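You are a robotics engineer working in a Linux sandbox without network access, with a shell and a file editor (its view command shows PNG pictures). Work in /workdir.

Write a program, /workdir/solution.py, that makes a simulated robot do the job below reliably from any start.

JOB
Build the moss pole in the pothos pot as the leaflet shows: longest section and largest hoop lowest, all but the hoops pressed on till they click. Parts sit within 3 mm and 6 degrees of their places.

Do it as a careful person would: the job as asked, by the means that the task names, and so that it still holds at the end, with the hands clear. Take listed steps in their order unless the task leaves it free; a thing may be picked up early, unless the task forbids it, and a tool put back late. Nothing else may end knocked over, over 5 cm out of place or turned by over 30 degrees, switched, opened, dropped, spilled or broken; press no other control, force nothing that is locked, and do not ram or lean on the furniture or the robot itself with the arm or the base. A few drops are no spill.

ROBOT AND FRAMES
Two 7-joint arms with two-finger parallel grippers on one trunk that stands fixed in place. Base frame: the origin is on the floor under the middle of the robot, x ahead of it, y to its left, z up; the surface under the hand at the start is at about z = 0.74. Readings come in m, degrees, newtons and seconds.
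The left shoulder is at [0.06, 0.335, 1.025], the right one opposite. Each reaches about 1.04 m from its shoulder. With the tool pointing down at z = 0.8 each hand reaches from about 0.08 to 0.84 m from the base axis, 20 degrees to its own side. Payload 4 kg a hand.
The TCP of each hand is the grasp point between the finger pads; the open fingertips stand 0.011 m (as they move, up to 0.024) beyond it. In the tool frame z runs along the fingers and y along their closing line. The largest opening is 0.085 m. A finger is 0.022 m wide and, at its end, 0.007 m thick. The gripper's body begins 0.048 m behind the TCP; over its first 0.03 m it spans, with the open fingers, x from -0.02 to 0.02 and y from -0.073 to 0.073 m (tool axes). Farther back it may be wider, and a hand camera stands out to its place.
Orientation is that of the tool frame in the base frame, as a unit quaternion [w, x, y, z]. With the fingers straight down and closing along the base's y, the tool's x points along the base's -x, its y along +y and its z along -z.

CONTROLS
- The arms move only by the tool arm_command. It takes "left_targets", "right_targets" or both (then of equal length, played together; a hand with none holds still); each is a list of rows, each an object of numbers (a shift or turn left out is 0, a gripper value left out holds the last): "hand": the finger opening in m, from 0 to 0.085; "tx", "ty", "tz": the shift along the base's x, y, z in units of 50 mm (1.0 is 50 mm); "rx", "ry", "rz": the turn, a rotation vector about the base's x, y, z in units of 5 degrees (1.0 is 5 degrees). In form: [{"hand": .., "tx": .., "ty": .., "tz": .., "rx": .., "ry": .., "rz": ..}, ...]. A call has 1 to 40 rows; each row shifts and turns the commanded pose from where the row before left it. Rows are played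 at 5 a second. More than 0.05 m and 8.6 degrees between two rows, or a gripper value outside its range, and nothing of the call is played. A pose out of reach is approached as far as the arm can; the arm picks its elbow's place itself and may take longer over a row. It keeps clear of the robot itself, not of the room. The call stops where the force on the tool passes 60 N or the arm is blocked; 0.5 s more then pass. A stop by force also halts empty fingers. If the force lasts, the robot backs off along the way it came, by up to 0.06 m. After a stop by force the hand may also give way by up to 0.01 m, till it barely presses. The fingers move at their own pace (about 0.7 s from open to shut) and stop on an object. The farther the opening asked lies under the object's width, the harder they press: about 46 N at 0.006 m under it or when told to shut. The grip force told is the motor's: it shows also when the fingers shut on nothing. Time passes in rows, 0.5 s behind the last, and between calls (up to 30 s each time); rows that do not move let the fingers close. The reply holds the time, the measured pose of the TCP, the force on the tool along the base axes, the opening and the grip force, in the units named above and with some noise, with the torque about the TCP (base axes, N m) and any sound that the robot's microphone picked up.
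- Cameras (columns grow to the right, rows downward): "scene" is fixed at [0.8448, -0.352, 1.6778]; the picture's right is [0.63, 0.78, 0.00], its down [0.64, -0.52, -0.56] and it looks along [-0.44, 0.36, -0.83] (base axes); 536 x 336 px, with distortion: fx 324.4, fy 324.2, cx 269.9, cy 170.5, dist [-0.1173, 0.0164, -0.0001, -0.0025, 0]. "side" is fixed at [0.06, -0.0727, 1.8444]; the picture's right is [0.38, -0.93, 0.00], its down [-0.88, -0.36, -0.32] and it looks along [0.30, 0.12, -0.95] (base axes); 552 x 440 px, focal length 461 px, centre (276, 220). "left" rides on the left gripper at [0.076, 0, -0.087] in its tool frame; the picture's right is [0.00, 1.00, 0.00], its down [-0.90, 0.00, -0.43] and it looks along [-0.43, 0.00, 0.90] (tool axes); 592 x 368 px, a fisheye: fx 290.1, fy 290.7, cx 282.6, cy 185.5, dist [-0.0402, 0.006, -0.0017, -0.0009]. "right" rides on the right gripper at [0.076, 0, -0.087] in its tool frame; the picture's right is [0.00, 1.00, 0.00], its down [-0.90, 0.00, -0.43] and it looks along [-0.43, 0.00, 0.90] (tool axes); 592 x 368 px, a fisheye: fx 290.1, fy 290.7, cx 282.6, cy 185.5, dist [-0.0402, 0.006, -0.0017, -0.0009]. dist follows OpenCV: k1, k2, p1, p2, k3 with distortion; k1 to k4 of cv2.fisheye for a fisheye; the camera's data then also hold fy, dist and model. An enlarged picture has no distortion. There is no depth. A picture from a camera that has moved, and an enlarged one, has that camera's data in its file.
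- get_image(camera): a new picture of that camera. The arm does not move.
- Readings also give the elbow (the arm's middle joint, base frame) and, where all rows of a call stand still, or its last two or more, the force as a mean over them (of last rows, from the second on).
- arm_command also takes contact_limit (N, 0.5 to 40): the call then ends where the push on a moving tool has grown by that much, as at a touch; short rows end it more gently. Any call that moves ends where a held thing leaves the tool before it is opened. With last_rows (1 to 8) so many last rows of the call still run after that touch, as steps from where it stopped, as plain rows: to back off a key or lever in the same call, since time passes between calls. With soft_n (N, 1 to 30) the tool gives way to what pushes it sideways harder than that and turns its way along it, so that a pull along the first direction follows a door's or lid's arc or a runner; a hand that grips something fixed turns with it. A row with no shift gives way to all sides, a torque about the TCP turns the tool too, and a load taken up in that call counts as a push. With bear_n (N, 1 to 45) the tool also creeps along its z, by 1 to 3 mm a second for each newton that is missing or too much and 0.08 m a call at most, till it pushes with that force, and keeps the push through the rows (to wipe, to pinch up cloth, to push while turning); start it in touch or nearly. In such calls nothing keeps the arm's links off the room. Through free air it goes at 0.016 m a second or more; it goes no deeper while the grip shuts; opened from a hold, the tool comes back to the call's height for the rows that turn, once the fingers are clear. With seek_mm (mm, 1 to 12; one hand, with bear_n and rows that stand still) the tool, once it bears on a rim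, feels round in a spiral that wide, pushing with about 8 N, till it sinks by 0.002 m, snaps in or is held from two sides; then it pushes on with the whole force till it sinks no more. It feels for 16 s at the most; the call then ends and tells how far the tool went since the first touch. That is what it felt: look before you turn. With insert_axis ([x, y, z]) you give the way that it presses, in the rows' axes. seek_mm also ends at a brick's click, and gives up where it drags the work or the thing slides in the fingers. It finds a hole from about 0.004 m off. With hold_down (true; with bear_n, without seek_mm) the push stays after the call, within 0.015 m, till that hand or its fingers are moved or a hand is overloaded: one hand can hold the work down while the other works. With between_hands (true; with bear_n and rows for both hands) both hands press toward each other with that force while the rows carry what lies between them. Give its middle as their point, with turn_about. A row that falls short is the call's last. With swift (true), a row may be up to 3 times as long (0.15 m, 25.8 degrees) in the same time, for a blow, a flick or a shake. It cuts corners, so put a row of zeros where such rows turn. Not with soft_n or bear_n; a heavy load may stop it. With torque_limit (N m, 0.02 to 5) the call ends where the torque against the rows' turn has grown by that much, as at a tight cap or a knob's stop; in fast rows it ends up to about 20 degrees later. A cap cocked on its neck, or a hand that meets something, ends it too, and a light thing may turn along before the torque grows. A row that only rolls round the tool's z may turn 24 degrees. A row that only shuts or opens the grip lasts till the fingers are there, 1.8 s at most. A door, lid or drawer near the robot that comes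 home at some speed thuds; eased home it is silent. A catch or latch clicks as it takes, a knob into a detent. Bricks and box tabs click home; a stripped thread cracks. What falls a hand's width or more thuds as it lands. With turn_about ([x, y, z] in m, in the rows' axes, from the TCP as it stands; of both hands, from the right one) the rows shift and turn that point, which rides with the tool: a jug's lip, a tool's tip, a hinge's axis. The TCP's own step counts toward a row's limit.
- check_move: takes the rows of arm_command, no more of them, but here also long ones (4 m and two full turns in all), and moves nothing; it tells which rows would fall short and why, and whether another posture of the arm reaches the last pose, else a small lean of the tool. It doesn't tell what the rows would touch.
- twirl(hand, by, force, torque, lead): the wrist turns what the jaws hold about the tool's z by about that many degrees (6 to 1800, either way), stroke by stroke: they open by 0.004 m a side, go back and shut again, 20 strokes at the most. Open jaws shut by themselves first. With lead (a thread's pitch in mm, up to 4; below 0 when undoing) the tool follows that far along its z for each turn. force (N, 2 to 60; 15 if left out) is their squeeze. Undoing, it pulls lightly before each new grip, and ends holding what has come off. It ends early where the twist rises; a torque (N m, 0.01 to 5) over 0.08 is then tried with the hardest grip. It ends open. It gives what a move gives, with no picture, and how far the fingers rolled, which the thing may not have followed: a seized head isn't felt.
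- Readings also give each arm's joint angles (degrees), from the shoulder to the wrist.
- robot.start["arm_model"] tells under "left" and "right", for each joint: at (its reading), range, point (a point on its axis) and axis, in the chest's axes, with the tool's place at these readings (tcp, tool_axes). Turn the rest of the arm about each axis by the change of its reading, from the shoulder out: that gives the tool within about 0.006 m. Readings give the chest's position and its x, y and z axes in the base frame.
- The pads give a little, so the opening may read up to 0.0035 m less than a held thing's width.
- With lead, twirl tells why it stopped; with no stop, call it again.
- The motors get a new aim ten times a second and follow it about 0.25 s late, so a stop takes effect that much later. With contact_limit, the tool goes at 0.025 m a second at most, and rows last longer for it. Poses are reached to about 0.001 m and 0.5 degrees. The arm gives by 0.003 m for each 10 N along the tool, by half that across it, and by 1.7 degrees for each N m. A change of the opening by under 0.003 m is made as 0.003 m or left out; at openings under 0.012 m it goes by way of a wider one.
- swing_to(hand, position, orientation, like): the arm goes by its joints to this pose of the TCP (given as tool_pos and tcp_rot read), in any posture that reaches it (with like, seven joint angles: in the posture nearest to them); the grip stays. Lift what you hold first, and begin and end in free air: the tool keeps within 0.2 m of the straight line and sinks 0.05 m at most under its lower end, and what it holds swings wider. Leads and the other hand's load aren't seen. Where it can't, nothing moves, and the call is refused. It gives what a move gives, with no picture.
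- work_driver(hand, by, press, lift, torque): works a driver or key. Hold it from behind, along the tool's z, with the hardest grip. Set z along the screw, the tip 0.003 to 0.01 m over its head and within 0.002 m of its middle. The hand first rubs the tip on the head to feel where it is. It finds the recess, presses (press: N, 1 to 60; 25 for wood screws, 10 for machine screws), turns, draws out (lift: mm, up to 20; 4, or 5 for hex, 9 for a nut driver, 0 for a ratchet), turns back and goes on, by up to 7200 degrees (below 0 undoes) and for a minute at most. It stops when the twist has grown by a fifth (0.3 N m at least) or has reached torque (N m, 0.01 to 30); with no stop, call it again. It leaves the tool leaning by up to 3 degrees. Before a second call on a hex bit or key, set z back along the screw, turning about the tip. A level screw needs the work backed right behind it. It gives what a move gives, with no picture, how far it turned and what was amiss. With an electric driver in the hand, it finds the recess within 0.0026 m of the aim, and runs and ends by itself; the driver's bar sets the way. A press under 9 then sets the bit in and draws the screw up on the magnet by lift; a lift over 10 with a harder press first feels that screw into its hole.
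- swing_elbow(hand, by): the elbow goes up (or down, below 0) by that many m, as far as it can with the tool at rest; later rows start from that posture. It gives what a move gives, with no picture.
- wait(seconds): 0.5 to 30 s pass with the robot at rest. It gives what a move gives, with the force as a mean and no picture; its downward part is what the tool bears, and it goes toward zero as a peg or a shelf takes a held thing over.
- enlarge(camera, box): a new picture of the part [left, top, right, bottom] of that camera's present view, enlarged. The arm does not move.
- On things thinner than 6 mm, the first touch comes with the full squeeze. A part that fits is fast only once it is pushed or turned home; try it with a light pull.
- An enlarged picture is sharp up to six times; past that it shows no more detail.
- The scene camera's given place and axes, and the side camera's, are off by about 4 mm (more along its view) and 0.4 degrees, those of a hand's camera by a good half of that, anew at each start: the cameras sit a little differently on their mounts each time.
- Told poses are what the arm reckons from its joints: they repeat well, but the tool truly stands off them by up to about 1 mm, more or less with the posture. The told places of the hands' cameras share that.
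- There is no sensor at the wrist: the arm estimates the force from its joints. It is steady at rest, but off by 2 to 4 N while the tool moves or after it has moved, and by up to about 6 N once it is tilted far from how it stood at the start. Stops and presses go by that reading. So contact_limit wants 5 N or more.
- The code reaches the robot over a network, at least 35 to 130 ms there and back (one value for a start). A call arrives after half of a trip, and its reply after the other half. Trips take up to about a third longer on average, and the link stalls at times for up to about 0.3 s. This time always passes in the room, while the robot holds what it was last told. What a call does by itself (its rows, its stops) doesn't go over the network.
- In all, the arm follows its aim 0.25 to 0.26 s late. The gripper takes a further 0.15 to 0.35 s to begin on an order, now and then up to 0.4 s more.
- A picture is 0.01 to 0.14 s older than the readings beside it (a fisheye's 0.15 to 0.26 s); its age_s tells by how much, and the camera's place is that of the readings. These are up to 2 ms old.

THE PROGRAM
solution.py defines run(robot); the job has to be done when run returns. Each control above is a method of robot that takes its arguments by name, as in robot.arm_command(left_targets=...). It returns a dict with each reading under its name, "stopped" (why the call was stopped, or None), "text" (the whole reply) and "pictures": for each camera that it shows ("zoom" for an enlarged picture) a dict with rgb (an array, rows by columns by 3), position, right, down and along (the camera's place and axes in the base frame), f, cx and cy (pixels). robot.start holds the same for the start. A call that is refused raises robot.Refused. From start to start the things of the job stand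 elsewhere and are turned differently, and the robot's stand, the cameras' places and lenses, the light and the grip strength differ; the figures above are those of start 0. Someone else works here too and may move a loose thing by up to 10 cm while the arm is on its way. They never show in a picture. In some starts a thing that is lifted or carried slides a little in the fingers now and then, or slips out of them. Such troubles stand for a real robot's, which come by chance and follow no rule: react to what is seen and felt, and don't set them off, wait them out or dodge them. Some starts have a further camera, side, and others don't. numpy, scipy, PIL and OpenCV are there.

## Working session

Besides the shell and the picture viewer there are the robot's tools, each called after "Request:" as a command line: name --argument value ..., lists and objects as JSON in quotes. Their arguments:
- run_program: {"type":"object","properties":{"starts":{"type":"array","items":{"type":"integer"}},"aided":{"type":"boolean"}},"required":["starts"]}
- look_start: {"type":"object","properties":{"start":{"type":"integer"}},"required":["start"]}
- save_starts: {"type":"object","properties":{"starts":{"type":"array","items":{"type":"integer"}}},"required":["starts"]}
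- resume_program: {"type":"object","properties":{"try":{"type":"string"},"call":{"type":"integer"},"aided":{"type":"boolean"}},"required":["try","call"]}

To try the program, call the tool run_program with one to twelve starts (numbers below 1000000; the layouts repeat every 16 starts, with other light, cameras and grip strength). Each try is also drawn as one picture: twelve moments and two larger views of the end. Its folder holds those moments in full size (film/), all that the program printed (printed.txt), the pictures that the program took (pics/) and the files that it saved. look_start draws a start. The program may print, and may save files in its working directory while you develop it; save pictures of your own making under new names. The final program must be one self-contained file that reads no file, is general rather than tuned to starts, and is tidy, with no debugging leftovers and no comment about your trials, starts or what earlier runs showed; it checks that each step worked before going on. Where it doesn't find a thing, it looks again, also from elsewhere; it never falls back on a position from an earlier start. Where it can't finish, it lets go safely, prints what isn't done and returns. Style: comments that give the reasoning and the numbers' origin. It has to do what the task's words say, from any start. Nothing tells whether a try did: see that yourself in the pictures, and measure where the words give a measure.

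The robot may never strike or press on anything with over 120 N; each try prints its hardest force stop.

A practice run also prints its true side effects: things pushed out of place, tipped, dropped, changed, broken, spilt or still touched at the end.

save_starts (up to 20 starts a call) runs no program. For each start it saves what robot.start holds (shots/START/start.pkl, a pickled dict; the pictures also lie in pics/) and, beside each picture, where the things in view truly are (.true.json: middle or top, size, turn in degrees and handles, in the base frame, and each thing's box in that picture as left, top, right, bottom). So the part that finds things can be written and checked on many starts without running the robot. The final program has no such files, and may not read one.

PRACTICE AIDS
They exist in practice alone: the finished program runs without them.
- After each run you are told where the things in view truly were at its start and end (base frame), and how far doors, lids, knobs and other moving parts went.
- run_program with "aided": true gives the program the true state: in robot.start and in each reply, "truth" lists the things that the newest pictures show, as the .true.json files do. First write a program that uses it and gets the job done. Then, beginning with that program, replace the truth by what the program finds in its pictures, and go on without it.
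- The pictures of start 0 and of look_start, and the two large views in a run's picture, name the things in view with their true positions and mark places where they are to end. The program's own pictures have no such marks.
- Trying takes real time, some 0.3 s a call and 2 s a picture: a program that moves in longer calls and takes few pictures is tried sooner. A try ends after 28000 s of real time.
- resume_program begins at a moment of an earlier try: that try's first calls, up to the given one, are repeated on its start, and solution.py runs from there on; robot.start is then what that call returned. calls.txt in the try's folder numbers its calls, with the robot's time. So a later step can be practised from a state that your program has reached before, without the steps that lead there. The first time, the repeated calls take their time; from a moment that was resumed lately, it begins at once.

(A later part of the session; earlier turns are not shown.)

View /workdir/v/b.png

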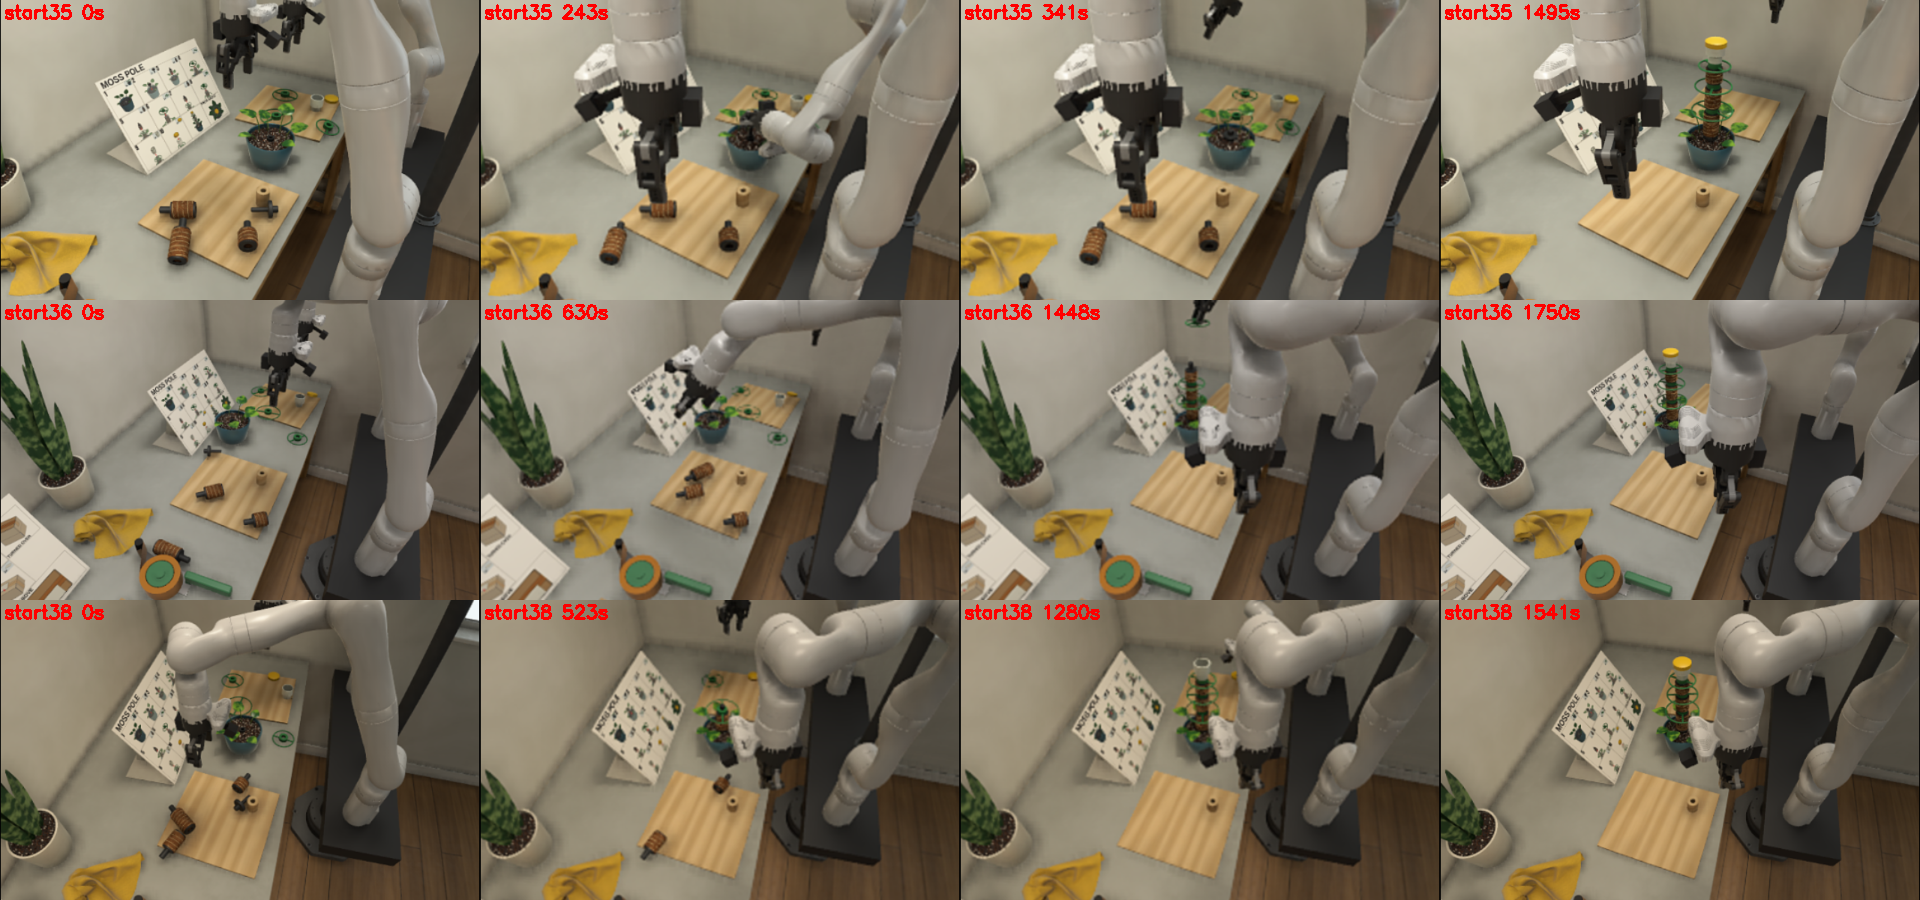

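View /workdir/v/a.png

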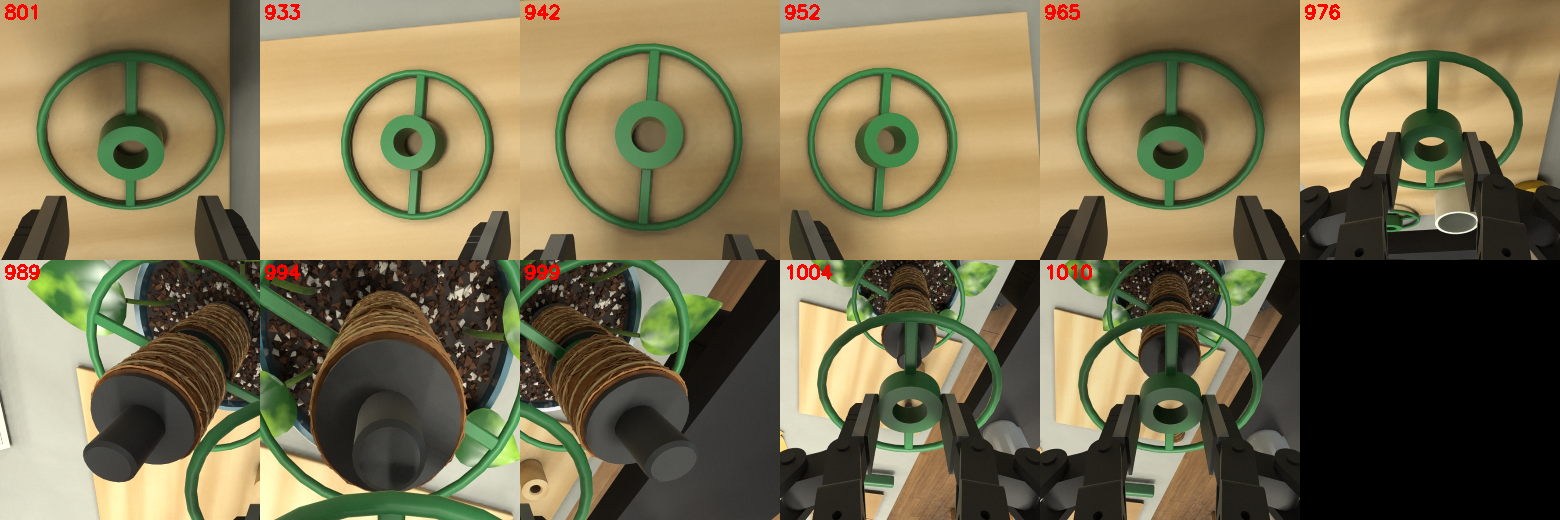

